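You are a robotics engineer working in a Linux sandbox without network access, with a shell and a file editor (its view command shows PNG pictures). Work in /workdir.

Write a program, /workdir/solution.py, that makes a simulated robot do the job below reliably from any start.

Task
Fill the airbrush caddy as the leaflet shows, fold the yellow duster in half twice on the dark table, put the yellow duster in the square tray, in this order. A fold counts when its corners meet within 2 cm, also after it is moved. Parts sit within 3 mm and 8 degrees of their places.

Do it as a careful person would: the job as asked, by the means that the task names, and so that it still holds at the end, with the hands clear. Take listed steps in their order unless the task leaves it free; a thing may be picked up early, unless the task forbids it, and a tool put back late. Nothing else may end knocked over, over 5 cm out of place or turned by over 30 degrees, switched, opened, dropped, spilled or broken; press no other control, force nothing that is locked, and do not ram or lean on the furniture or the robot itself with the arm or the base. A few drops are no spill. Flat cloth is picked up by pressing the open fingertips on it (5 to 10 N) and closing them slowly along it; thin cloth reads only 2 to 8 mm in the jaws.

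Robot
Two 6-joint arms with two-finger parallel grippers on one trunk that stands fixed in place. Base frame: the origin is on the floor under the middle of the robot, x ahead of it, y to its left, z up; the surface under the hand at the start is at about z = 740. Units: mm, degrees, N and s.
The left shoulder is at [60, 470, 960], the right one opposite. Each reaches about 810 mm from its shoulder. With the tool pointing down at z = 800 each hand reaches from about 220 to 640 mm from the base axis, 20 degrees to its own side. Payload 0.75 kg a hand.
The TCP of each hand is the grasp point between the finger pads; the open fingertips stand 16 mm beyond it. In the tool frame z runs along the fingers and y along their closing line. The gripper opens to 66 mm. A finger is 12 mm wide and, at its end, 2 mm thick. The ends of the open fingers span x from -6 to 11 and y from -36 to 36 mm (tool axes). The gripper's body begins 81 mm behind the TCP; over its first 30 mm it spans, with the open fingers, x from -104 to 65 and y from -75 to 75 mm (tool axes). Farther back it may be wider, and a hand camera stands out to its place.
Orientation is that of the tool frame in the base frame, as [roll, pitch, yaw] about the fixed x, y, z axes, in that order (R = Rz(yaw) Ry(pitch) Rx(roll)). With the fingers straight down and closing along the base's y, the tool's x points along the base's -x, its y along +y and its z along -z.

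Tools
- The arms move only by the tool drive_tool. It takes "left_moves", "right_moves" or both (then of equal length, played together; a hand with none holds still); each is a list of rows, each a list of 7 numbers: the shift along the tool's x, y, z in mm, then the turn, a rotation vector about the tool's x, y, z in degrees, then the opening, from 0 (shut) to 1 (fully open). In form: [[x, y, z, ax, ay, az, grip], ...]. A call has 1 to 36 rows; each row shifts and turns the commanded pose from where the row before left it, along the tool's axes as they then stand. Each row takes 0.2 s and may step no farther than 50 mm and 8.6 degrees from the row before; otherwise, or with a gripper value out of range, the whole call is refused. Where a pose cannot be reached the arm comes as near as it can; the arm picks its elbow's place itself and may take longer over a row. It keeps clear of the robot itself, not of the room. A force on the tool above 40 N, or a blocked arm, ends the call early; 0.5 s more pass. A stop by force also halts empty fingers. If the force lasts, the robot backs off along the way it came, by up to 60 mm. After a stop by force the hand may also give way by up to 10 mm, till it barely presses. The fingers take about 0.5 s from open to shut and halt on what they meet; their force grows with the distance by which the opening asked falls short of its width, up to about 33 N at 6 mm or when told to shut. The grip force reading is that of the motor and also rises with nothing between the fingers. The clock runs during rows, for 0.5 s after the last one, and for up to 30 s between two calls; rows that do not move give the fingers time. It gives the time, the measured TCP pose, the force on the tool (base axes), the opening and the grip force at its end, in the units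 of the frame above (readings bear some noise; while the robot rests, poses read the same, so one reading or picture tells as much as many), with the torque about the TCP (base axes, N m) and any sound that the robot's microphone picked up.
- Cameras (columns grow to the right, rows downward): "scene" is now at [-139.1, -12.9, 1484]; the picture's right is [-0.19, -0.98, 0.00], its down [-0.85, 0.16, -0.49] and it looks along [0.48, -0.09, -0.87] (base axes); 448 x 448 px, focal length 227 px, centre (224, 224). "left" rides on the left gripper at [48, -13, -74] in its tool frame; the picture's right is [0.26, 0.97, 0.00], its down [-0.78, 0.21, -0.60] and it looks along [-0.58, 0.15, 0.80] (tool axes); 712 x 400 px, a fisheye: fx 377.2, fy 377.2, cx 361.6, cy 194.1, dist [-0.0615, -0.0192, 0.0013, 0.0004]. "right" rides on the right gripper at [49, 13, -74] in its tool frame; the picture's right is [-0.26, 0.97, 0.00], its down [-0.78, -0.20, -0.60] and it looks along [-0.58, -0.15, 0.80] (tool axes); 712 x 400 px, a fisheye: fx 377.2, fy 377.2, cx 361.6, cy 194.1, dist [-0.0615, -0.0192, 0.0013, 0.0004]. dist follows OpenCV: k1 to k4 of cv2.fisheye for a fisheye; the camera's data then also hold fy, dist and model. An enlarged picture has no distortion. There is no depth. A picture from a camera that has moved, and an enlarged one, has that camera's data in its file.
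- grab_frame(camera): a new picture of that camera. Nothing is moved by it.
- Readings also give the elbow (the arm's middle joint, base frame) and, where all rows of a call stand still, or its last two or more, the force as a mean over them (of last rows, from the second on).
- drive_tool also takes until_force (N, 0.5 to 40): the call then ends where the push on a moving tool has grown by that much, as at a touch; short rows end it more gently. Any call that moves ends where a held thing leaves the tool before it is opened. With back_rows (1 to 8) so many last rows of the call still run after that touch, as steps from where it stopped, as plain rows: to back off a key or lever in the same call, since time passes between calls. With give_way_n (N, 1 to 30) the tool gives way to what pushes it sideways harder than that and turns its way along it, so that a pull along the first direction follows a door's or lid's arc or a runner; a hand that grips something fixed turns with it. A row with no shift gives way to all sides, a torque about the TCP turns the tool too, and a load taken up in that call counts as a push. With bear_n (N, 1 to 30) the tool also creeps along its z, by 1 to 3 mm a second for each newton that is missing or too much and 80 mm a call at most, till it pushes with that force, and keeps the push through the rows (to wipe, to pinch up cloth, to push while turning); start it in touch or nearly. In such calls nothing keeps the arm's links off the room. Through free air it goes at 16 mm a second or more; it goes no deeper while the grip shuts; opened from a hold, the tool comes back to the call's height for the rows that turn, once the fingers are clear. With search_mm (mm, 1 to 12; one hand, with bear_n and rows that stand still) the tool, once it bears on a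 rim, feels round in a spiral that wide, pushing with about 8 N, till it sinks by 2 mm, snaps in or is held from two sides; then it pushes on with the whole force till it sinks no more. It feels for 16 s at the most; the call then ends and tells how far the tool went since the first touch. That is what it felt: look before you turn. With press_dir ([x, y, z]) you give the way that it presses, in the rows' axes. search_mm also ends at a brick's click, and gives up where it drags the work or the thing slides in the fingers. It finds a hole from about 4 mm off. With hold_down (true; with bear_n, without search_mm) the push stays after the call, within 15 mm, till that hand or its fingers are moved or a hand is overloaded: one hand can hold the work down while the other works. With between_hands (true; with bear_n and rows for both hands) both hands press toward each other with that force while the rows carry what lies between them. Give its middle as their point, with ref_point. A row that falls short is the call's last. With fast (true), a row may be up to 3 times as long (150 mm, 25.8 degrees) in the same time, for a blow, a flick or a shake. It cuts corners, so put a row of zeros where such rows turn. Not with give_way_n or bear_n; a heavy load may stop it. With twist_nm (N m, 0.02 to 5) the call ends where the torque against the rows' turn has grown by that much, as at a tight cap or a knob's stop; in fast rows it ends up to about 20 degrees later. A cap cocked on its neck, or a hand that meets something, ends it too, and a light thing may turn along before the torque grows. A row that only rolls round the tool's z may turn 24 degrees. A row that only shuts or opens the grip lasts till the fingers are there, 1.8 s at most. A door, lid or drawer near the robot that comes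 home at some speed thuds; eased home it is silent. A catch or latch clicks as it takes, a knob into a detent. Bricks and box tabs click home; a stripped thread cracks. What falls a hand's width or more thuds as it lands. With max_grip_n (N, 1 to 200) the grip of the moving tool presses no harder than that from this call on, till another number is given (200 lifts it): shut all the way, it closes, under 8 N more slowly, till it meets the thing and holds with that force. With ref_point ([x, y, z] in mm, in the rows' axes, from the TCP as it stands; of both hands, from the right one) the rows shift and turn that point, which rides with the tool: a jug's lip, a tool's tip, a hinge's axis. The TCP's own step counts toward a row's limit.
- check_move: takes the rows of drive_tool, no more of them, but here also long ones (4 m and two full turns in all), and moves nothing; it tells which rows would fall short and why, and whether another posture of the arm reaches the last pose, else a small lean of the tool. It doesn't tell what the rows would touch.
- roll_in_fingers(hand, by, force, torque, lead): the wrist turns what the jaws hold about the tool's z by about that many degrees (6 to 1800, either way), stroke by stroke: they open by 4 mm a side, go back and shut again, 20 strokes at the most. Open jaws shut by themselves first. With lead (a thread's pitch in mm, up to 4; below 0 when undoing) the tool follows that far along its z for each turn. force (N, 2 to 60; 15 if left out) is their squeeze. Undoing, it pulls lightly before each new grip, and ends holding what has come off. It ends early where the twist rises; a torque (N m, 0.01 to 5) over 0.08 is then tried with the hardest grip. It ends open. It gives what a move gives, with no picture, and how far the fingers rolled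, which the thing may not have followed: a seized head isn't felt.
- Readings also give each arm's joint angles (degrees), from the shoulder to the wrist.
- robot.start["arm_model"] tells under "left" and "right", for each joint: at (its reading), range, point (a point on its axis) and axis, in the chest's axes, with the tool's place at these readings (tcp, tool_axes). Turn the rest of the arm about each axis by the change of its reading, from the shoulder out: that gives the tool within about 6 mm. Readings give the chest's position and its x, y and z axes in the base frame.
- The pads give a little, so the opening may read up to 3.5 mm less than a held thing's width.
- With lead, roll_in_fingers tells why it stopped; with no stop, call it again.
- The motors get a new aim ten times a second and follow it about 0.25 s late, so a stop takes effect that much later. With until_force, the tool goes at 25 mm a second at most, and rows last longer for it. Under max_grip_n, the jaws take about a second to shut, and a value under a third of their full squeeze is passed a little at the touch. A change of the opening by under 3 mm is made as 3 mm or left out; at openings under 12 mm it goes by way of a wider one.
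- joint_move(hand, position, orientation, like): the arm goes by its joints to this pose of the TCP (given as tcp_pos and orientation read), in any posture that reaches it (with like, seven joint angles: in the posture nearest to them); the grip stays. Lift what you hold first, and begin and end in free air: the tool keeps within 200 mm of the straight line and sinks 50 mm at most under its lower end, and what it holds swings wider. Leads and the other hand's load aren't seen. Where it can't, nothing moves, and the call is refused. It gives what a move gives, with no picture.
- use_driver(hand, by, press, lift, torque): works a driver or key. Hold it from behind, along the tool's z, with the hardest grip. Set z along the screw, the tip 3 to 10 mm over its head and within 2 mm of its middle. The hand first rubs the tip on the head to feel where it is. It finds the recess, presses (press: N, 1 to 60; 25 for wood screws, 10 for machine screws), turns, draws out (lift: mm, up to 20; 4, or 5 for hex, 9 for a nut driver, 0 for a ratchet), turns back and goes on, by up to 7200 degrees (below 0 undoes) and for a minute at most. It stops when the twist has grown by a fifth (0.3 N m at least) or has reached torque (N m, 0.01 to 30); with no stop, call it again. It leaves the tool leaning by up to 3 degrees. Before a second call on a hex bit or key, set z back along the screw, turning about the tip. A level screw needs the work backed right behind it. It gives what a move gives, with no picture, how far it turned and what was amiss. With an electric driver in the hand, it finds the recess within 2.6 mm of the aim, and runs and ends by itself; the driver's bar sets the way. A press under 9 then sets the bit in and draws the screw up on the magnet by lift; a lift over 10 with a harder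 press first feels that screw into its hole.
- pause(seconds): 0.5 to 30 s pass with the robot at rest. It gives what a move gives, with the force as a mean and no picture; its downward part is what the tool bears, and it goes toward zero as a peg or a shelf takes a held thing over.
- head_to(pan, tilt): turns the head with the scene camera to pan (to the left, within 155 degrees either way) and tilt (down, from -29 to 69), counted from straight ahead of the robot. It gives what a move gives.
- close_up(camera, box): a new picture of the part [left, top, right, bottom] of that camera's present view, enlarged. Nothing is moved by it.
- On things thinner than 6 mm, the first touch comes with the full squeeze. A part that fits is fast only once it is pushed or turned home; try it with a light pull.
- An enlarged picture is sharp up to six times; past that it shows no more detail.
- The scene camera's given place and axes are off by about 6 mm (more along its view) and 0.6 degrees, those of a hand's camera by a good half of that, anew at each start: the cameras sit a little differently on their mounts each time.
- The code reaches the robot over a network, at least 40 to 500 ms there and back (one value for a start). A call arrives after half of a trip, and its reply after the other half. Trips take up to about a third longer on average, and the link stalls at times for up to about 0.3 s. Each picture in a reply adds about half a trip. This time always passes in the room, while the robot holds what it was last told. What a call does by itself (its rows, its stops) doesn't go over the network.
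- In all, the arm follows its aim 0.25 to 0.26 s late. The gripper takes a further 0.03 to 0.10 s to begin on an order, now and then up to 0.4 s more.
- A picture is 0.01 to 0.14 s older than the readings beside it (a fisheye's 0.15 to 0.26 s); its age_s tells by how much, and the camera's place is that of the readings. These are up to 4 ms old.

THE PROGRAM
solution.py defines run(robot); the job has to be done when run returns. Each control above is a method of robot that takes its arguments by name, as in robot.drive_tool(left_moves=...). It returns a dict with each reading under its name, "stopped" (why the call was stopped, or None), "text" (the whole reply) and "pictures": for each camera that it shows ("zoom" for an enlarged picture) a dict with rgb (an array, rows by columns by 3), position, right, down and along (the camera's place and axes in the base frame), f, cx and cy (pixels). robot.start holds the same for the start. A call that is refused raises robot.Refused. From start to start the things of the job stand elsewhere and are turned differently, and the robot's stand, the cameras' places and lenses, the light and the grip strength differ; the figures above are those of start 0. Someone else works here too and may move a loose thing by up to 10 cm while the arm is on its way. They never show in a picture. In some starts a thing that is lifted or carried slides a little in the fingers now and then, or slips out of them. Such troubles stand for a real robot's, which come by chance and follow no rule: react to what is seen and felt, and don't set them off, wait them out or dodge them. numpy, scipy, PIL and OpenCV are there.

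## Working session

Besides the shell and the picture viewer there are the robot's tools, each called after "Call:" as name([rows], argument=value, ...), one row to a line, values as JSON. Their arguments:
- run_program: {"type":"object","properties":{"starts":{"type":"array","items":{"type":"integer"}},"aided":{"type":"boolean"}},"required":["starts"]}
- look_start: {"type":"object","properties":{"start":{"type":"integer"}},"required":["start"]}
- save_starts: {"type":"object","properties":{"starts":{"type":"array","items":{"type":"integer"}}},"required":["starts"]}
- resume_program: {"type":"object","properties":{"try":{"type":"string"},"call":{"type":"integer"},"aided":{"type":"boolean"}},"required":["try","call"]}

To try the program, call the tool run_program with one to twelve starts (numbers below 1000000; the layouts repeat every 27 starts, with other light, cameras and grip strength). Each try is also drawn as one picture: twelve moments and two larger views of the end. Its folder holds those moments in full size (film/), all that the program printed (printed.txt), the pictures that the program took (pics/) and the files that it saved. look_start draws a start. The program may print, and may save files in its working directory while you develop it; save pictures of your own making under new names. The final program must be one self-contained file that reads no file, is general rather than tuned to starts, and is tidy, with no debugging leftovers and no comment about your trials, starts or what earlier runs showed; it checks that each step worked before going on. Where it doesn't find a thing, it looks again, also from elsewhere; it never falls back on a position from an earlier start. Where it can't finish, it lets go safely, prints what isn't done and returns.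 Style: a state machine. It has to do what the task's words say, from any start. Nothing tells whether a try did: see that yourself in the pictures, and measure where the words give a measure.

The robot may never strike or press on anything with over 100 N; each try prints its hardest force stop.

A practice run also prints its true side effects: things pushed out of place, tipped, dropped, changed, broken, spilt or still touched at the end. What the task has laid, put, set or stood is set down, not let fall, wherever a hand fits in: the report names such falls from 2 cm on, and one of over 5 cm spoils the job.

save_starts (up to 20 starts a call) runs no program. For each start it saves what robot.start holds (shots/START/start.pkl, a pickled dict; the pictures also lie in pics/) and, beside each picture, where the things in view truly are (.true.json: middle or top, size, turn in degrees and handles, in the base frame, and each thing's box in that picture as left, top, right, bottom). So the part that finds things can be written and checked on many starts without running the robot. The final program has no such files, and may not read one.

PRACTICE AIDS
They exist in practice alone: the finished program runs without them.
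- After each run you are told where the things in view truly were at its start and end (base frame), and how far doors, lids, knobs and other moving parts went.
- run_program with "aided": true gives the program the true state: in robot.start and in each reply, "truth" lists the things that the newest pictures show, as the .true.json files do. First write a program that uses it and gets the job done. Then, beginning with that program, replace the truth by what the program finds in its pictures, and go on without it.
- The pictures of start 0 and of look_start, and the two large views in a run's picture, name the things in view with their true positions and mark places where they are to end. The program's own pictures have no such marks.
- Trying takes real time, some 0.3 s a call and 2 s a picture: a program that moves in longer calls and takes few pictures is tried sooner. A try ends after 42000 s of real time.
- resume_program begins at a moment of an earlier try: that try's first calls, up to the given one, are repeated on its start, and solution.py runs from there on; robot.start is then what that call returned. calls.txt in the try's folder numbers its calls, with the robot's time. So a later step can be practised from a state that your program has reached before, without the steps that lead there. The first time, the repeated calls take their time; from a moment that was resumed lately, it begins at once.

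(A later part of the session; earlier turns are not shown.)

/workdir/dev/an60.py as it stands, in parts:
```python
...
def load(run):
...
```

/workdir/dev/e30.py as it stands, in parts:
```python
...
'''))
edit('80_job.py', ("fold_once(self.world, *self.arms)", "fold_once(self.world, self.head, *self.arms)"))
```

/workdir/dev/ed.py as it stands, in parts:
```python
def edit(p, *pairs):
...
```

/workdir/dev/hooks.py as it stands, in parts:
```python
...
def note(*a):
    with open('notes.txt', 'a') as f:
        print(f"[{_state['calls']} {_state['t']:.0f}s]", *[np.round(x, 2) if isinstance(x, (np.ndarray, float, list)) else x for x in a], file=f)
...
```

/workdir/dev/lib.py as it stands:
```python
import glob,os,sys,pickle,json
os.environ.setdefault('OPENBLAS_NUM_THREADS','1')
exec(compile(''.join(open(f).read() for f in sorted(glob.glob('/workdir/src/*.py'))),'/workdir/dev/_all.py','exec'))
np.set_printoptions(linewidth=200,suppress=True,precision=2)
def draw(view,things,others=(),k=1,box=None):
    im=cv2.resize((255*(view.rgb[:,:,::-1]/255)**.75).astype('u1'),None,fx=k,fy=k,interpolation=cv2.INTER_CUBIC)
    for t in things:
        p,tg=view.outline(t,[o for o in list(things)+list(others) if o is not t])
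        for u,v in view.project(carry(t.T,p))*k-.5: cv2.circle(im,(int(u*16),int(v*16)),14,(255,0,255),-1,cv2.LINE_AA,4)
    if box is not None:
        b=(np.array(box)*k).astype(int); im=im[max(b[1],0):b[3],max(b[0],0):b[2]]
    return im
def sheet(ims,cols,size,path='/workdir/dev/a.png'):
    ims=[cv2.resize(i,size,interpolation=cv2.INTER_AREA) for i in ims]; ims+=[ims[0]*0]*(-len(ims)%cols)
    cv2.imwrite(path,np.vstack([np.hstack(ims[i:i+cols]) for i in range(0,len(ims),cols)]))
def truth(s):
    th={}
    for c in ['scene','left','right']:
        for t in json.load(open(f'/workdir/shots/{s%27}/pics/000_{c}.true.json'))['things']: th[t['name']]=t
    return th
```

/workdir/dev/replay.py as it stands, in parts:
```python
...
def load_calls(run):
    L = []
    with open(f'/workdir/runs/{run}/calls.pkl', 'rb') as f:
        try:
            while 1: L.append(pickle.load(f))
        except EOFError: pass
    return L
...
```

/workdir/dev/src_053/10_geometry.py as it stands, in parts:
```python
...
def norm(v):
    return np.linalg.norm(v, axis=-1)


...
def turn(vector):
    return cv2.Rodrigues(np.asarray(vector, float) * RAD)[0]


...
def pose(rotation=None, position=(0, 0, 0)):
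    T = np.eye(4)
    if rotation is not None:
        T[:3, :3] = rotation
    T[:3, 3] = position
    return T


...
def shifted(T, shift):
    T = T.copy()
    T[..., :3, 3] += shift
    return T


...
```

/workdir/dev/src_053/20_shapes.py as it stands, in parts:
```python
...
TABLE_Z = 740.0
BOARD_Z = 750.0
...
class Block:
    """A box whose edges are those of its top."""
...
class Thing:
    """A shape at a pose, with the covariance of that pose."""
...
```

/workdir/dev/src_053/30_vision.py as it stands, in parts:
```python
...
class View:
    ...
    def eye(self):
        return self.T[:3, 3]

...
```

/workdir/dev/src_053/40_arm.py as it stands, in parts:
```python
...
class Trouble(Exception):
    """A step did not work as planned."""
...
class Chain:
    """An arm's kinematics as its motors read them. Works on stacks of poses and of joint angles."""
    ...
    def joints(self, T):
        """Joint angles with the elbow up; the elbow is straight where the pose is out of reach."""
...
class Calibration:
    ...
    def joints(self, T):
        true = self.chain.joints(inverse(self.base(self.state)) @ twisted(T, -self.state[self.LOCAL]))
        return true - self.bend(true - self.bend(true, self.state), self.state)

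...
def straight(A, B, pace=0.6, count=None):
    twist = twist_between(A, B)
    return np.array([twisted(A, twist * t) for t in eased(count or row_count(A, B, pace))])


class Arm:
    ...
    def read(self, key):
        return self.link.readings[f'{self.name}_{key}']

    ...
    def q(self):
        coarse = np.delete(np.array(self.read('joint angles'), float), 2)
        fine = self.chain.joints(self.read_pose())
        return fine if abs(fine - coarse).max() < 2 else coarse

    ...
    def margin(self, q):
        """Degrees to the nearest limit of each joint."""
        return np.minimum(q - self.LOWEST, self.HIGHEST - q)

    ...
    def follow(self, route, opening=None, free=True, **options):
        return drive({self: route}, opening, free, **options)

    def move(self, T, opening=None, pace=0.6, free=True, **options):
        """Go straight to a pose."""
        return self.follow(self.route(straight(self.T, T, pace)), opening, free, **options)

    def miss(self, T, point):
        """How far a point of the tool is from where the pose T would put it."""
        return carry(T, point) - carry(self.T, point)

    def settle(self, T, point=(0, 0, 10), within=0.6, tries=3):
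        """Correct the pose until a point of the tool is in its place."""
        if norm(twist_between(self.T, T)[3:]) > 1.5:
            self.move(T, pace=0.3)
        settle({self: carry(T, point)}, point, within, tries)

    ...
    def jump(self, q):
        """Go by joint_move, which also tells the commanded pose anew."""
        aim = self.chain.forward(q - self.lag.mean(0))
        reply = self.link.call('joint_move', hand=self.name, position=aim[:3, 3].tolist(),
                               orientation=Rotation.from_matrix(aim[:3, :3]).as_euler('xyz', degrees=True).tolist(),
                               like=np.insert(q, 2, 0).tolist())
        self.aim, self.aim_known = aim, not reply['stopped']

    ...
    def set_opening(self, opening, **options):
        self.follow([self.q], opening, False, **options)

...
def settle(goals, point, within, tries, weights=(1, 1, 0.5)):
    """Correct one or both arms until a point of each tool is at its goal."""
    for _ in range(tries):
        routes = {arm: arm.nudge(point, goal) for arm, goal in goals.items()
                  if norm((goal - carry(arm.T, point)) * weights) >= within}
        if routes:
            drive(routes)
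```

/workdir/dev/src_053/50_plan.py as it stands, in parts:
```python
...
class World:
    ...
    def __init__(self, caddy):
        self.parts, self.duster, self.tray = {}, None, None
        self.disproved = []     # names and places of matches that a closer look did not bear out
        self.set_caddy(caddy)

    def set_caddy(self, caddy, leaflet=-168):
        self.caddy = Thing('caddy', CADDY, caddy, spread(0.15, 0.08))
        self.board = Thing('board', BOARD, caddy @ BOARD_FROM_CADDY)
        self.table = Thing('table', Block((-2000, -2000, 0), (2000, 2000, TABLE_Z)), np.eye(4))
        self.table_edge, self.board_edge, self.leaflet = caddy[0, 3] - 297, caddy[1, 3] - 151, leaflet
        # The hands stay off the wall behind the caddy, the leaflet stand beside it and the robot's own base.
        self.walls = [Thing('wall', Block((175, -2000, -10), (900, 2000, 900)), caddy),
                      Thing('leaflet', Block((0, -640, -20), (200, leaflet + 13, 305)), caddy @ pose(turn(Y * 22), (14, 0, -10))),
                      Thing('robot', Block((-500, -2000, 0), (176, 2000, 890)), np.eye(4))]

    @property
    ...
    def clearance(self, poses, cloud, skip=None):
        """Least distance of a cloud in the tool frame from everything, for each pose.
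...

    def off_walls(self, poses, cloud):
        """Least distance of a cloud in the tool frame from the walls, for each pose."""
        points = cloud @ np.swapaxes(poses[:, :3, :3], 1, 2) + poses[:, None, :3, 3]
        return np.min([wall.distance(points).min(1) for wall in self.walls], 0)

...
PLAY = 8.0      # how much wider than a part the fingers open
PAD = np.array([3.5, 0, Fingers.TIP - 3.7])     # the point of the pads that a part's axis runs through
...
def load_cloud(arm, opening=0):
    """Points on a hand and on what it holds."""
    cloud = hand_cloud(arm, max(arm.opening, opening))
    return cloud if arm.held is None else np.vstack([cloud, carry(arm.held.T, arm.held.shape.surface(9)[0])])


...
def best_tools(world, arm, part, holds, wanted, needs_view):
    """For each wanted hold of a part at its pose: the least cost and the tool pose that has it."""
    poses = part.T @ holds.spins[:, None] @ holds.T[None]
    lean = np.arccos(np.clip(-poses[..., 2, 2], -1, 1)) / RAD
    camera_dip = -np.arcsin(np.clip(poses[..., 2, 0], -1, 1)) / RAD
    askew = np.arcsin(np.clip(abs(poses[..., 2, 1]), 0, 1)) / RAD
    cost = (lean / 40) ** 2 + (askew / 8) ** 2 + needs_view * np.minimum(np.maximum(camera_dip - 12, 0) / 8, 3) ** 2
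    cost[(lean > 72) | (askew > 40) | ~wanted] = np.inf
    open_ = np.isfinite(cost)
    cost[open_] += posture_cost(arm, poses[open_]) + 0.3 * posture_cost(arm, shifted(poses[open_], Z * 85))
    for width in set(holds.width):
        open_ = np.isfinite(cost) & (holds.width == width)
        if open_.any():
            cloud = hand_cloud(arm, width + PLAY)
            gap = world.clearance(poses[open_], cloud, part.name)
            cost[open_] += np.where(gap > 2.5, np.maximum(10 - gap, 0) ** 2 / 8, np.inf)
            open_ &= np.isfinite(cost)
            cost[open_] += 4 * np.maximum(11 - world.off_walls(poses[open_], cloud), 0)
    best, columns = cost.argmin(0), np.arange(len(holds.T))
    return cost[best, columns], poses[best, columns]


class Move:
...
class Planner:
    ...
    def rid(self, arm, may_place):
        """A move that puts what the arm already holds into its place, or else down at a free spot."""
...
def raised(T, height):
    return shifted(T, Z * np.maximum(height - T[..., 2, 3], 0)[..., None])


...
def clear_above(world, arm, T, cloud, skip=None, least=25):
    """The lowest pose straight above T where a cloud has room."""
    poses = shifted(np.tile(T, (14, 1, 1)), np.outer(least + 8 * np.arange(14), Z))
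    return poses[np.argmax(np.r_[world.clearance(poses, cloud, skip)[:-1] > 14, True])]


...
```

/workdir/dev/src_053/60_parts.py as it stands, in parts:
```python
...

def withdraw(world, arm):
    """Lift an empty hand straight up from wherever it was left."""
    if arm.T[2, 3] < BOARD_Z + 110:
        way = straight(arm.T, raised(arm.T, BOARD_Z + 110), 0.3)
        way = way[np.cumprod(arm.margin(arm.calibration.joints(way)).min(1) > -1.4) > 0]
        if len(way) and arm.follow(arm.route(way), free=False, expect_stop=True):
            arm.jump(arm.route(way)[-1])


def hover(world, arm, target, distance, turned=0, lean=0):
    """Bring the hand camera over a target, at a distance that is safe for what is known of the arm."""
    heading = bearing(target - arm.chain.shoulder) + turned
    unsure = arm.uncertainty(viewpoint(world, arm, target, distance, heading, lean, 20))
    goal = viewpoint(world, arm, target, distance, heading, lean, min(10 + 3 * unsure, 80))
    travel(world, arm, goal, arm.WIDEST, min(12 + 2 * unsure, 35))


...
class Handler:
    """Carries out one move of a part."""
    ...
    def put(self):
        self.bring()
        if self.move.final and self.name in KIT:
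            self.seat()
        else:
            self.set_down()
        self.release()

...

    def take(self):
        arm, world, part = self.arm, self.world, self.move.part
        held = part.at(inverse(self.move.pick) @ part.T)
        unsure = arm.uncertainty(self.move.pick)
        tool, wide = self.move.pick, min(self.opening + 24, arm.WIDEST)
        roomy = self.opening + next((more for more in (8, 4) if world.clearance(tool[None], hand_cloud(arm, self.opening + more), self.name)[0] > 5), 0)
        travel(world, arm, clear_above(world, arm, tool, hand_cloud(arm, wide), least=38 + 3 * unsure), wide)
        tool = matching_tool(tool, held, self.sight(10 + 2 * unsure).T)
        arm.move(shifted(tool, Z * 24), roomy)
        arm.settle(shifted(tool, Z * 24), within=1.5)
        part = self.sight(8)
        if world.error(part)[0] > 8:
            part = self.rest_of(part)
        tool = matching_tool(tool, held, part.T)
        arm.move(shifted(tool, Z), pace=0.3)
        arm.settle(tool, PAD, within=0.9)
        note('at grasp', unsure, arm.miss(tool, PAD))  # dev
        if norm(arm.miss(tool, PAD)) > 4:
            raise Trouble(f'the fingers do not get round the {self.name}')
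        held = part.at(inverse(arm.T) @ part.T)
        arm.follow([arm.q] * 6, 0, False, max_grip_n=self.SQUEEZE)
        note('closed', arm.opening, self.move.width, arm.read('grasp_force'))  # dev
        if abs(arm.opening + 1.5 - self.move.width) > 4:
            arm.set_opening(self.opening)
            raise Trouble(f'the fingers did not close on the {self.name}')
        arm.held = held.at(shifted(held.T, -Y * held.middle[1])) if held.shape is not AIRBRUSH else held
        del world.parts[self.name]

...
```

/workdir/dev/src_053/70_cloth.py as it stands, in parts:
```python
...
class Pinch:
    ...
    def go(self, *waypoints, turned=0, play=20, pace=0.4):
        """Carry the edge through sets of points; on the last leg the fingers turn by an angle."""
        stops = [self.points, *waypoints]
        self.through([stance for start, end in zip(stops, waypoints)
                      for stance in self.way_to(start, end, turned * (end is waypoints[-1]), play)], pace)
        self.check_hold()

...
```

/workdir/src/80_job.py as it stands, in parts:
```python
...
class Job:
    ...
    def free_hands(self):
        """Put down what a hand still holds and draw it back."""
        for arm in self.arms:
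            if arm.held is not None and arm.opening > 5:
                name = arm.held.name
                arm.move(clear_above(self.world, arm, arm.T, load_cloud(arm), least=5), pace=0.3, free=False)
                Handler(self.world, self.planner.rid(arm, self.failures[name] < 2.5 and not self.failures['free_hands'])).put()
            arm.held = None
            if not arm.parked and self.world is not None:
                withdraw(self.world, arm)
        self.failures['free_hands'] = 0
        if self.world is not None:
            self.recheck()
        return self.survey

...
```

```bash
cd /workdir/dev; grep -n "robot's body" ../runs/0[2345]*/notes.txt | cut -c1-220; cat > body.py <<'EOF'
from lib import *
import replay,re
for f in glob.glob('/workdir/runs/0[2345]*/notes.txt'):
    if "robot's body" not in open(f).read(): continue
    calls=replay.load_calls(f.split('/')[-2])
    for i,c in enumerate(calls):
        if "robot's body" in c[2].get('text',''):
            r=c[2]; s='left' if 'left hand out' in r['text'] else 'right'
            R=Rotation.from_euler('xyz',r[s+'_orientation'],degrees=True).as_matrix()
            print(f.split('/')[-2],i,s,r[s+'_tcp_pos'],R[:,2],R[:,0],r[s+'_joint angles'],r[s+'_elbow'],re.findall(r'short by [\d.]+ mm',r['text']))
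for n in (81,90,98,116,133,136,153,156):
    j=json.load(open(f'/workdir/runs/053_start20828/pics/{n:03d}_zoom.json')); 
    T=np.eye(4); T[:3,:3]=np.array([j['right'],j['down'],j['along']]).T; T[:3,3]=j['position']
    l=json.load(open('/workdir/runs/053_start20828/pics/000_left.json'))
    mount=np.eye(4); mount[:3,:3]=np.array([[.26,.97,0],[-.78,.21,-.6],[-.58,.15,.8]]).T; mount[:3,3]=(48,-13,-74)
    tool=T@np.linalg.inv(mount); print(n,tool[:3,3],tool[:3,2],tool[:3,0],Chain(1).joints(tool))
EOF
python body.py; grep -n -A25 "^class Tray" ../src/*.py | cut -d- -f3- | head -40; grep -n -A14 "def hand_points" ../src/*.py | cut -d- -f3-
```

```text
../runs/020_start210/notes.txt:85:[111 220s] TEXT left hand out of reach, approached as far as the arm can: row 4 (row 4: the arm would meet the robot's body; short by 4.0 mm and 0.0 degrees)
../runs/020_start210/notes.txt:87:[112 221s] TEXT left hand out of reach, approached as far as the arm can: row 1 (row 1: the arm would meet the robot's body; short by 3.0 mm and 0.0 degrees)
../runs/020_start210/notes.txt:90:[115 222s] TEXT left hand out of reach, approached as far as the arm can: row 1 (row 1: the arm would meet the robot's body; short by 26.0 mm and 6.0 degrees)
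../runs/020_start210/notes.txt:120:[161 306s] TEXT left hand out of reach, approached as far as the arm can: row 1 (row 1: the arm would meet the robot's body; short by 6.0 mm and 1.0 degrees)
../runs/020_start210/notes.txt:123:[164 308s] TEXT left hand out of reach, approached as far as the arm can: row 1 (row 1: the arm would meet the robot's body; short by 7.0 mm and 0.0 degrees)
../runs/020_start264/notes.txt:86:[113 281s] TEXT left hand out of reach, approached as far as the arm can: row 1 (row 1: the arm would meet the robot's body; short by 4.0 mm and 0.0 degrees)
../runs/020_start264/notes.txt:90:[119 287s] TEXT left hand out of reach, approached as far as the arm can: row 1 (row 1: the arm would meet the robot's body; short by 21.0 mm and 4.0 degrees)
../runs/020_start264/notes.txt:114:[179 407s] TEXT left hand out of reach, approached as far as the arm can: row 4 (row 4: the arm would meet the robot's body; short by 6.0 mm and 0.0 degrees)
../runs/020_start264/notes.txt:123:[207 463s] TEXT right hand out of reach, approached as far as the arm can: row 1 (row 1: the arm would meet the robot's body; short by 9.0 mm and 1.0 degrees)
../runs/020_start318/notes.txt:110:[153 326s] TEXT left hand out of reach, approached as far as the arm can: row 1 (row 1: the arm would meet the robot's body; short by 7.0 mm and 1.0 degrees)
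../runs/020_start48/notes.txt:110:[164 349s] TEXT right hand out of reach, approached as far as the arm can: row 4 (row 4: the arm would meet the robot's body; short by 11.0 mm and 2.0 degrees)
../runs/027_start1674/notes.txt:51:[62 140s] DECK right -290 0 0 745 right hand would fall short: row 26, 27, 28, 29, 30, 31, 32, 33, 34, 35, 36 (row 26: the arm would meet the robot's body; short by 7.0 mm and 0.0 degre
../runs/027_start1674/notes.txt:52:[62 140s] DECK right -290 12 0 745 right hand would fall short: row 21, 22, 23, 24, 25, 26, 27, 28, 29, 30, 31, 32, 33, 34, 35, 36 (row 21: the arm would meet the robot's body; short by
../runs/027_start1674/notes.txt:53:[62 140s] DECK right -290 25 0 745 right hand would fall short: row 17, 18, 19, 20, 21, 22, 23, 24, 25, 26, 27, 28, 29, 30, 31, 32, 33, 34, 35, 36 (row 17: the arm would meet the robot'
../runs/027_start1674/notes.txt:54:[62 140s] DECK right -290 15 50 730 right hand would fall short: row 20, 21, 22, 23, 24, 25, 26, 27, 28, 29, 30, 31, 32, 33, 34, 35, 36 (row 20: the arm would meet the robot's body; sho
../runs/027_start1674/notes.txt:55:[62 140s] DECK right -290 40 0 745 right hand would fall short: row 14, 15, 16, 17, 18, 19, 20, 21, 22, 23, 24, 25, 26, 27, 28, 29, 30, 31, 32, 33, 34, 35, 36 (row 14: the arm would mee
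../runs/027_start1674/notes.txt:56:[62 140s] DECK right -170 0 0 745 right hand would fall short: row 26, 27, 28, 29, 30, 31, 32, 33, 34, 35, 36 (row 26: the arm would meet the robot's body; short by 7.0 mm and 0.0 degre
../runs/027_start1674/notes.txt:57:[62 140s] DECK right -170 12 0 745 right hand would fall short: row 21, 22, 23, 24, 25, 26, 27, 28, 29, 30, 31, 32, 33, 34, 35, 36 (row 21: the arm would meet the robot's body; short by
../runs/027_start1674/notes.txt:58:[62 140s] DECK right -170 25 0 745 right hand would fall short: row 17, 18, 19, 20, 21, 22, 23, 24, 25, 26, 27, 28, 29, 30, 31, 32, 33, 34, 35, 36 (row 17: the arm would meet the robot'
../runs/027_start1674/notes.txt:59:[62 140s] DECK right -170 15 50 730 right hand would fall short: row 20, 21, 22, 23, 24, 25, 26, 27, 28, 29, 30, 31, 32, 33, 34, 35, 36 (row 20: the arm would meet the robot's body; sho
../runs/027_start1674/notes.txt:60:[62 140s] DECK right -170 40 0 745 right hand would fall short: row 14, 15, 16, 17, 18, 19, 20, 21, 22, 23, 24, 25, 26, 27, 28, 29, 30, 31, 32, 33, 34, 35, 36 (row 14: the arm would mee
../runs/027_start1674/notes.txt:61:[62 140s] DECK left -40 0 0 745 left hand would fall short: row 26, 27, 28, 29, 30, 31, 32, 33, 34, 35, 36 (row 26: the arm would meet the robot's body; short by 7.0 mm and 0.0 degrees;
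../runs/027_start1674/notes.txt:62:[62 140s] DECK left -40 12 0 745 left hand would fall short: row 21, 22, 23, 24, 25, 26, 27, 28, 29, 30, 31, 32, 33, 34, 35, 36 (row 21: the arm would meet the robot's body; short by 4.
../runs/027_start1674/notes.txt:63:[62 140s] DECK left -40 25 0 745 left hand would fall short: row 17, 18, 19, 20, 21, 22, 23, 24, 25, 26, 27, 28, 29, 30, 31, 32, 33, 34, 35, 36 (row 17: the arm would meet the robot's b
../runs/027_start1674/notes.txt:64:[62 140s] DECK left -40 15 50 730 left hand would fall short: row 20, 21, 22, 23, 24, 25, 26, 27, 28, 29, 30, 31, 32, 33, 34, 35, 36 (row 20: the arm would meet the robot's body; short 
../runs/027_start1674/notes.txt:65:[62 140s] DECK left -40 40 0 745 left hand would fall short: row 14, 15, 16, 17, 18, 19, 20, 21, 22, 23, 24, 25, 26, 27, 28, 29, 30, 31, 32, 33, 34, 35, 36 (row 14: the arm would meet t
../runs/027_start1674/notes.txt:66:[62 140s] DECK left 100 0 0 745 left hand would fall short: row 26, 27, 28, 29, 30, 31, 32, 33, 34, 35, 36 (row 26: the arm would meet the robot's body; short by 7.0 mm and 0.0 degrees;
../runs/027_start1674/notes.txt:67:[62 140s] DECK left 100 12 0 745 left hand would fall short: row 21, 22, 23, 24, 25, 26, 27, 28, 29, 30, 31, 32, 33, 34, 35, 36 (row 21: the arm would meet the robot's body; short by 4.
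../runs/027_start1674/notes.txt:68:[62 140s] DECK left 100 25 0 745 left hand would fall short: row 17, 18, 19, 20, 21, 22, 23, 24, 25, 26, 27, 28, 29, 30, 31, 32, 33, 34, 35, 36 (row 17: the arm would meet the robot's b
../runs/027_start1674/notes.txt:69:[62 140s] DECK left 100 15 50 730 left hand would fall short: row 20, 21, 22, 23, 24, 25, 26, 27, 28, 29, 30, 31, 32, 33, 34, 35, 36 (row 20: the arm would meet the robot's body; short 
../runs/027_start1674/notes.txt:70:[62 140s] DECK left 100 40 0 745 left hand would fall short: row 15, 16, 17, 18, 19, 20, 21, 22, 23, 24, 25, 26, 27, 28, 29, 30, 31, 32, 33, 34, 35, 36 (row 15: the arm would meet the r
../runs/027_start1676/notes.txt:83:[92 201s] TEXT right hand out of reach, approached as far as the arm can: row 4 (row 4: the arm would meet the robot's body; short by 3.0 mm and 0.0 degrees)
../runs/027_start1678/notes.txt:61:[71 170s] DECK right -290 0 0 745 right hand would fall short: row 25, 26, 27, 28, 29, 30, 31, 32, 33, 34, 35, 36 (row 25: the arm would meet the robot's body; short by 4.0 mm and 0.0 d
../runs/027_start1678/notes.txt:62:[71 170s] DECK right -290 12 0 745 right hand would fall short: row 21, 22, 23, 24, 25, 26, 27, 28, 29, 30, 31, 32, 33, 34, 35, 36 (row 21: the arm would meet the robot's body; short by
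../runs/027_start1678/notes.txt:63:[71 170s] DECK right -290 25 0 745 right hand would fall short: row 17, 18, 19, 20, 21, 22, 23, 24, 25, 26, 27, 28, 29, 30, 31, 32, 33, 34, 35, 36 (row 17: the arm would meet the robot'
../runs/027_start1678/notes.txt:64:[71 170s] DECK right -290 15 50 730 right hand would fall short: row 20, 21, 22, 23, 24, 25, 26, 27, 28, 29, 30, 31, 32, 33, 34, 35, 36 (row 20: the arm would meet the robot's body; sho
../runs/027_start1678/notes.txt:65:[71 170s] DECK right -290 40 0 745 right hand would fall short: row 14, 15, 16, 17, 18, 19, 20, 21, 22, 23, 24, 25, 26, 27, 28, 29, 30, 31, 32, 33, 34, 35, 36 (row 14: the arm would mee
../runs/027_start1678/notes.txt:66:[71 170s] DECK right -170 0 0 745 right hand would fall short: row 25, 26, 27, 28, 29, 30, 31, 32, 33, 34, 35, 36 (row 25: the arm would meet the robot's body; short by 3.0 mm and 0.0 d
../runs/027_start1678/notes.txt:67:[71 170s] DECK right -170 12 0 745 right hand would fall short: row 21, 22, 23, 24, 25, 26, 27, 28, 29, 30, 31, 32, 33, 34, 35, 36 (row 21: the arm would meet the robot's body; short by
../runs/027_start1678/notes.txt:68:[71 170s] DECK right -170 25 0 745 right hand would fall short: row 17, 18, 19, 20, 21, 22, 23, 24, 25, 26, 27, 28, 29, 30, 31, 32, 33, 34, 35, 36 (row 17: the arm would meet the robot'
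../runs/027_start1678/notes.txt:69:[71 170s] DECK right -170 15 50 730 right hand would fall short: row 20, 21, 22, 23, 24, 25, 26, 27, 28, 29, 30, 31, 32, 33, 34, 35, 36 (row 20: the arm would meet the robot's body; sho
../runs/027_start1678/notes.txt:70:[71 170s] DECK right -170 40 0 745 right hand would fall short: row 14, 15, 16, 17, 18, 19, 20, 21, 22, 23, 24, 25, 26, 27, 28, 29, 30, 31, 32, 33, 34, 35, 36 (row 14: the arm would mee
../runs/027_start1678/notes.txt:75:[71 170s] DECK left -40 40 0 745 left hand would fall short: row 14, 15, 16, 17, 18, 19, 20, 21, 22, 23, 24, 25, 26, 27, 28, 29, 30, 31, 32, 33, 34, 35, 36 (row 14: the arm would meet t
../runs/027_start1678/notes.txt:76:[71 170s] DECK left 100 0 0 745 left hand would fall short: row 26, 27, 28, 29, 30, 31, 32, 33, 34, 35, 36 (row 26: the arm would meet the robot's body; short by 7.0 mm and 0.0 degrees;
../runs/027_start1678/notes.txt:77:[71 170s] DECK left 100 12 0 745 left hand would fall short: row 21, 22, 23, 24, 25, 26, 27, 28, 29, 30, 31, 32, 33, 34, 35, 36 (row 21: the arm would meet the robot's body; short by 4.
../runs/027_start1678/notes.txt:78:[71 170s] DECK left 100 25 0 745 left hand would fall short: row 17, 18, 19, 20, 21, 22, 23, 24, 25, 26, 27, 28, 29, 30, 31, 32, 33, 34, 35, 36 (row 17: the arm would meet the robot's b
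../runs/027_start1678/notes.txt:79:[71 170s] DECK left 100 15 50 730 left hand would fall short: row 20, 21, 22, 23, 24, 25, 26, 27, 28, 29, 30, 31, 32, 33, 34, 35, 36 (row 20: the arm would meet the robot's body; short 
../runs/027_start1678/notes.txt:80:[71 170s] DECK left 100 40 0 745 left hand would fall short: row 14, 15, 16, 17, 18, 19, 20, 21, 22, 23, 24, 25, 26, 27, 28, 29, 30, 31, 32, 33, 34, 35, 36 (row 14: the arm would meet t
../src/20_shapes.py:217:class Tray:
    """The square tray, with its origin under its middle."""
    HALF, RIM, FLOOR = 100.0, 22.0, 4.0
    middle, reach = Z * 11, 142

    def __init__(self):
        self.outside = Block((-self.HALF, -self.HALF, 0), (self.HALF, self.HALF, self.RIM))
        self.hollow = Block((4 - self.HALF, 4 - self.HALF, self.FLOOR), (self.HALF - 4, self.HALF - 4, 500))

    def distance(self, points):
        return np.maximum(self.outside.distance(points), -self.hollow.distance(points))

    def edges(self, eye, step):
        return self.outside.edges(eye, step)


CADDY, TRAY = Caddy(), Tray()
BOARD = Block((-170, -150, -10), (170, 150, 0))
BOARD_FROM_CADDY = pose(position=(-91, 0, 0))


class Fingers:
    """Both fingers at one opening, in the tool frame."""
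    TIP = 16.0
    DEPTHS = np.array([0, 58, 64, 76, 85, 97.0])
    BACK = np.array([-1, -21.5, -27, -31, -22, -22.0])
../src/20_shapes.py:284:def hand_points(side):
    """Points on the rail, the hand camera, the mount opposite it and the wrist."""
    rail = [(x, y, -81) for x in (-22, -7, 7, 22) for y in np.linspace(-76, 76, 11)]
    plate = [(x, y, -107) for x in (-36, 36) for y in np.linspace(-76, 76, 11)]
    camera = [(x, y - 15 * side, z) for x, z in ((42, -83), (48, -74), (57, -70), (63, -78), (68, -87))
              for y in (-10, 0, 10)]
    mount = [(x, y, z) for x, z in ((-37, -86), (-60, -112), (-74, -106), (-87, -100), (-100, -94), (-114, -118))
             for y in (-21, -7, 7, 21)]
    wrist = [(x, y, z) for x in (-30, 30) for y in (-30, 0, 30) for z in (-135, -170, -205)]
    return np.array(rail + plate + camera + mount + wrist, float)


class Thing:
    """A shape at a pose, with the covariance of that pose."""
Traceback (most recent call last):
  File "/workdir/dev/body.py", line 5, in <module>
    calls=replay.load_calls(f.split('/')[-2])
  File "/workdir/dev/replay.py", line 17, in load_calls
    with open(f'/workdir/runs/{run}/calls.pkl', 'rb') as f:
         ~~~~^^^^^^^^^^^^^^^^^^^^^^^^^^^^^^^^^^^^^^^^
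FileNotFoundError: [Errno 2] No such file or directory: '/workdir/runs/020_start318/calls.pkl'
```

```bash
cd /workdir/dev; sed -i 's|^for f in glob.glob(.*|for f in []:|' body.py; python body.py; for n in 061 063 070 072 076 081; do python -c "
import json;j=json.load(open('/workdir/runs/053_start20828/pics/${n}_zoom.json'));print('$n',j['position'],j['along'])"; done
```

```text
81 [333.89 383.02 780.6 ] [ 0.46  0.   -0.89] [0.87 0.16 0.45] [  25.62   10.34  152.18 -121.84   13.62  -26.1 ]
90 [ -63.12   28.8  1430.96] [ 0.96  0.19 -0.22] [ 0.25 -0.21  0.94] [ 123.26   36.88   11.23 -113.06  130.86 -150.64]
98 [319.34 365.95 888.24] [ 0.04 -0.04 -1.  ] [-0.99  0.12 -0.04] [ 20.73  -6.1  132.25   2.03  51.05  11.89]
116 [319.64 366.9  890.19] [ 0.04 -0.04 -1.  ] [-0.99  0.12 -0.04] [ 20.64  -6.44 132.17   1.82  51.33  12.18]
133 [317.55 365.46 895.86] [ 0.04 -0.05 -1.  ] [-0.99  0.12 -0.04] [ 20.84  -7.32 131.81   2.2   52.72  11.98]
136 [326.   379.58 796.05] [ 0.46 -0.02 -0.89] [0.88 0.13 0.45] [  26.11    5.17  153.73 -112.34   11.19  -36.99]
153 [352.79 362.83 850.73] [-0.12 -0.   -0.99] [-0.98  0.12  0.13] [ 18.56   9.58 121.46   2.92  55.68   9.36]
156 [334.36 379.59 799.8 ] [ 0.46 -0.03 -0.89] [0.87 0.16 0.46] [  25.08    4.99  152.43 -108.72   10.49  -40.23]
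061 [595.8, 308.8, 900.3] [0.7189, -0.0444, -0.6937]
063 [596.2, 309.9, 884.5] [0.7159, -0.0511, -0.6963]
070 [595.0, 309.9, 902.6] [0.7337, -0.0579, -0.677]
072 [264.6, 361.7, 972.5] [0.6456, 0.0346, -0.7628]
076 [339.8, 398.1, 893.3] [-0.0988, -0.2447, -0.9646]
081 [340.0, 403.2, 867.3] [-0.1179, -0.2372, -0.9643]
```

```bash
cd /workdir/dev; tail -12 ../runs/053_start20828/calls.txt; cat > body.py <<'EOF'
from lib import *
for f in sorted(glob.glob('/workdir/runs/053_start20828/pics/*_zoom.json'))[-5:]:
    j=json.load(open(f)); 
    T=np.eye(4); T[:3,:3]=np.array([j['right'],j['down'],j['along']]).T; T[:3,3]=j['position']
    mount=np.eye(4); mount[:3,:3]=np.array([[.26,.97,0],[-.78,.21,-.6],[-.58,.15,.8]]).T; mount[:3,3]=(48,-13,-74)
    tool=T@np.linalg.inv(mount); print(f[-14:],tool[:3,3],tool[:3,2],tool[:3,0],Chain(1).joints(tool),Chain(1).joints(shifted(tool,-Z*25)),Chain(1).joints(shifted(tool,Z*25)))
EOF
python body.py; python - <<'EOF'
import pickle
s=pickle.load(open('/workdir/shots/0/start.pkl','rb'))
print([ (j['range']) for j in s['arm_model']['left']['joints']] if 'joints' in s['arm_model']['left'] else s['arm_model']['left'])
EOF
```

```text
344 873.1 s drive_tool
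345 874.7 s drive_tool
346 876.7 s drive_tool
347 880.5 s drive_tool
348 881.7 s drive_tool
349 881.8 s close_up
350 884.2 s drive_tool
351 885.6 s drive_tool
352 887.0 s drive_tool
353 888.4 s drive_tool
354 889.8 s drive_tool
355 891.0 s drive_tool
/357_zoom.json [358.18 326.01 830.57] [ 0.13 -0.25 -0.96] [-0.32  0.9  -0.27] [ 19.13   6.62 133.12  22.54  30.04 -69.21] [ 19.13  11.01 134.03  26.78  25.21 -73.87] [ 19.13   2.61 131.75  19.52  35.06 -65.7 ]
/362_zoom.json [365.99 319.1  802.01] [ 0.11 -0.27 -0.96] [-0.3   0.9  -0.28] [ 18.96  13.38 131.27  28.36  27.12 -76.5 ] [ 18.96  17.93 131.65  33.82  22.89 -82.36] [ 18.96   9.13 130.45  24.36  31.67 -72.02]
/370_zoom.json [655.98 227.3  798.92] [ 0.26 -0.12 -0.96] [-0.94  0.19 -0.27] [21.82 61.75 39.62  1.23 62.07  8.97] [21.82 63.91 40.2   1.26 59.34  8.87] [21.82 60.04 38.18  1.2  65.22  9.07]
/372_zoom.json [656.84 227.   801.07] [ 0.23 -0.23 -0.95] [-0.92  0.25 -0.28] [19.74 61.31 40.55  8.91 61.25  0.1 ] [19.74 63.48 41.1   9.15 58.56 -0.41] [19.74 59.57 39.16  8.66 64.35  0.66]
/384_zoom.json [671.04 218.13 846.66] [ 0.35 -0.18 -0.92] [-0.9   0.18 -0.38] [21.81 57.41 40.51  2.29 58.81  8.46] [21.81 58.97 42.3   2.38 55.48  8.27] [21.81 56.36 37.76  2.21 62.61  8.66]
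{'at': [53.36, 24.13, 0.01, 62.92, 0.06, 94.35, 53.11], 'range': [[-175.0, 175.0], [-104.0, 70.0], [0.0, 0.0], [2.0, 178.0], [-175.0, 175.0], [-105.0, 126.0], [-175.0, 175.0]], 'point': [[60.0, 470.0, -48.1], [60.0, 470.0, 0.0], [60.0, 470.0, 0.0], [165.6, 328.0, 249.5], [284.8, 167.7, 259.7], [344.4, 87.6, 264.9], [342.8, 89.6, 160.2]], 'axis': [[0.0, 0.0, -1.0], [0.8024, 0.5968, 0.0], [0.0, 0.0, 0.0], [0.8024, 0.5968, 0.0], [-0.596, 0.8013, -0.0515], [0.8024, 0.5968, -0.001], [0.0153, -0.019, 0.9997]], 'slides': [False, False, False, False, False, False, False], 'tcp': [341.4, 91.4, 65.2], 'tool_axes': [[-0.9999, 0.0035, 0.0146], [0.0038, 0.9998, 0.0189], [-0.0145, 0.019, -0.9997]]}
```

```bash
cd /workdir/dev; python - <<'EOF'
from ed import edit
edit('50_plan.py',
("""        self.disproved = []     # names and places of matches that a closer look did not bear out
""","""        self.disproved = []     # names and places of matches that a closer look did not bear out
        self.failed_picks = []  # tool poses at which the fingers did not get round a part
"""),
("""        self.walls = [Thing('wall', Block((175, -2000, -10), (900, 2000, 900)), caddy),
                      Thing('leaflet', Block((0, -640, -20), (200, leaflet + 13, 305)), caddy @ pose(turn(Y * 22), (14, 0, -10))),
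                      Thing('robot', Block((-500, -2000, 0), (176, 2000, 890)), np.eye(4))]
""","""        self.base = Thing('robot', Block((-500, -2000, 0), (176, 2000, 890)), np.eye(4))
        self.walls = [self.base, Thing('wall', Block((175, -2000, -10), (900, 2000, 900)), caddy),
                      Thing('leaflet', Block((0, -640, -20), (200, leaflet + 13, 305)), caddy @ pose(turn(Y * 22), (14, 0, -10)))]
"""),
("""    def off_walls(self, poses, cloud):""","""    def off_walls(self, poses, cloud, walls=None):"""),
("""for wall in self.walls], 0)""","""for wall in walls or self.walls], 0)"""),
("""            cost[open_] += 4 * np.maximum(11 - world.off_walls(poses[open_], cloud), 0)
""","""            cost[open_] += 4 * np.maximum(11 - world.off_walls(poses[open_], cloud), 0)
            cost[open_] += 0.6 * np.maximum(28 - world.off_walls(poses[open_], cloud, [world.base]), 0)
    for failed in world.failed_picks:
        cost += 7 * (norm(poses[..., :3, 3] - failed[:3, 3]) < 25) * ((poses[..., :3, :3] * failed[:3, :3]).sum((-2, -1)) > 2.85)
"""))
edit('60_parts.py',
(("def withdraw(world, arm):","def hover("),'''def within_reach(arm, goal):
    """The route straight to a pose, as far as the arm's joints allow."""
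    way = straight(arm.T, goal, 0.3)
    way = way[np.cumprod(arm.margin(arm.calibration.joints(way)).min(1) > -1.4) > 0]
    return arm.route(way) if len(way) else arm.q[None]


def withdraw(world, arm):
    """Lift an empty hand straight up from wherever it was left."""
    if arm.T[2, 3] < BOARD_Z + 110:
        route = within_reach(arm, raised(arm.T, BOARD_Z + 110))
        if arm.follow(route, free=False, expect_stop=True):
            arm.jump(route[-1])


def let_down(world, arm):
    """Lower what a hand holds onto whatever is under it, and let go."""
    drops = np.outer(np.arange(0, max(arm.T[2, 3] - TABLE_Z, 1), 2), -Z)
    poses = shifted(np.tile(arm.T, (len(drops), 1, 1)), drops)
    lowest = poses[np.argmax(np.r_[world.clearance(poses, load_cloud(arm))[:-1] < 1, True])]
    arm.follow(within_reach(arm, lowest), free=False, expect_stop=True, until_force=15)
    arm.held = None
    arm.set_opening(arm.opening + PLAY)


'''),
("""        arm.move(shifted(tool, Z), pace=0.3)
        arm.settle(tool, PAD, within=0.9)
        note('at grasp', unsure, arm.miss(tool, PAD))  # dev
        if norm(arm.miss(tool, PAD)) > 4:
            raise Trouble(f'the fingers do not get round the {self.name}')
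""","""        self.reach_round(tool)
        note('at grasp', unsure, arm.miss(tool, PAD))  # dev
"""),
("""    def take(self):
""",'''    def reach_round(self, tool):
        """Lower the open fingers round the part; where that fails, the planner will prefer another way."""
        try:
            self.arm.move(shifted(tool, Z), pace=0.3)
            self.arm.settle(tool, PAD, within=0.9)
            if norm(self.arm.miss(tool, PAD)) > 4:
                raise Trouble(f'the fingers do not get round the {self.name}')
        except Trouble:
            self.world.failed_picks.append(tool)
            raise

    def take(self):
'''))
edit('80_job.py',
("""            if arm.held is not None and arm.opening > 5:
                name = arm.held.name
                arm.move(clear_above(self.world, arm, arm.T, load_cloud(arm), least=5), pace=0.3, free=False)
                Handler(self.world, self.planner.rid(arm, self.failures[name] < 2.5 and not self.failures['free_hands'])).put()
""","""            if arm.held is not None and self.failures['free_hands'] > 2:
                let_down(self.world, arm)
            elif arm.held is not None and arm.opening > 5:
                may_place = self.failures[arm.held.name] < 2.5 and not self.failures['free_hands']
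                arm.follow(within_reach(arm, clear_above(self.world, arm, arm.T, load_cloud(arm), least=5)), free=False)
                Handler(self.world, self.planner.rid(arm, may_place)).put()
"""))
EOF
ls ../runs/053_start20742/film; ls ../runs/050_start20596/ov | tail -4; cat cl2.py; grep -n "close_up\|drive" ../runs/053_start20828/calls.txt | sed -n 55,66p
```

```text
00_0s.png
01_62s.png
02_121s.png
03_177s.png
04_246s.png
05_306s.png
06_384s.png
07_495s.png
08_613s.png
09_799s.png
10_997s.png
11_1220s.png
678_1058.jpg
679_1059_c_quarter.jpg
681_1060_c_3_edge.jpg
704_1061_c_stowed.jpg
import sys,glob,json,cv2,numpy as np
def pic(d,n): return cv2.imread(f'{d}/pics/{n:03d}_zoom.png')
def flat(d,n0):
    ims=[pic(d,n0+k) for k in range(6)]; im=np.vstack([np.hstack(ims[:3]),np.hstack(ims[3:])])
    b,g,r=[im[...,k].astype(int) for k in range(3)]; m=((g-b)>70)&(abs(r-g)<60)
    m=cv2.morphologyEx(m.astype('u1'),cv2.MORPH_OPEN,np.ones((15,15),'u1')); c=max(cv2.findContours(m,0,1)[0],key=cv2.contourArea); x,y,w,h=cv2.boundingRect(c)
    s=max(w,h)//2+25; cx,cy=x+w//2,y+h//2; im=cv2.copyMakeBorder(im,200,200,200,200,0); return im[cy-s+200:cy+s+200,cx-s+200:cx+s+200]
rows=[]
for a in sys.argv[1:]:
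    s,l=a.split(':'); d=glob.glob(f'/workdir/runs/*_start{s}')[-1]
    rows.append(np.hstack([cv2.resize(flat(d,int(x[:-1])) if x[-1]=='m' else pic(d,int(x)),(300,300),interpolation=cv2.INTER_AREA) for x in l.split(',')]))
cv2.imwrite('a.png',np.vstack(rows))
58:58 170.6 s drive_tool
59:59 170.7 s close_up
60:60 180.4 s drive_tool
61:61 184.6 s drive_tool
62:62 184.6 s close_up
63:63 186.2 s drive_tool
64:64 187.4 s drive_tool
65:65 188.6 s drive_tool
66:66 189.7 s drive_tool
67:67 189.8 s close_up
68:68 191.1 s drive_tool
69:69 194.0 s drive_tool
```

```bash
cd /workdir/dev; python - <<'EOF'
import cv2,glob,numpy as np
ims=[]
for d in sorted(glob.glob('/workdir/runs/050_*')):
    f=sorted(glob.glob(d+'/ov/*stowed*'))
    if not f: continue
    im=cv2.imread(f[-1]); h,w=im.shape[:2]; im=cv2.resize(im[h//5:-h//5,w//5:-w//5],(400,400),interpolation=cv2.INTER_CUBIC)
    im=np.clip((im.astype(float)-80)*1.5,0,255).astype('u1')
    cv2.putText(im,d[-5:],(5,22),0,.7,(0,255,0),2); ims.append(im)
cv2.imwrite('a.png',np.vstack([np.hstack(ims[i:i+4]) for i in range(0,12,4)]))
EOF
```

```text
(no output)
```

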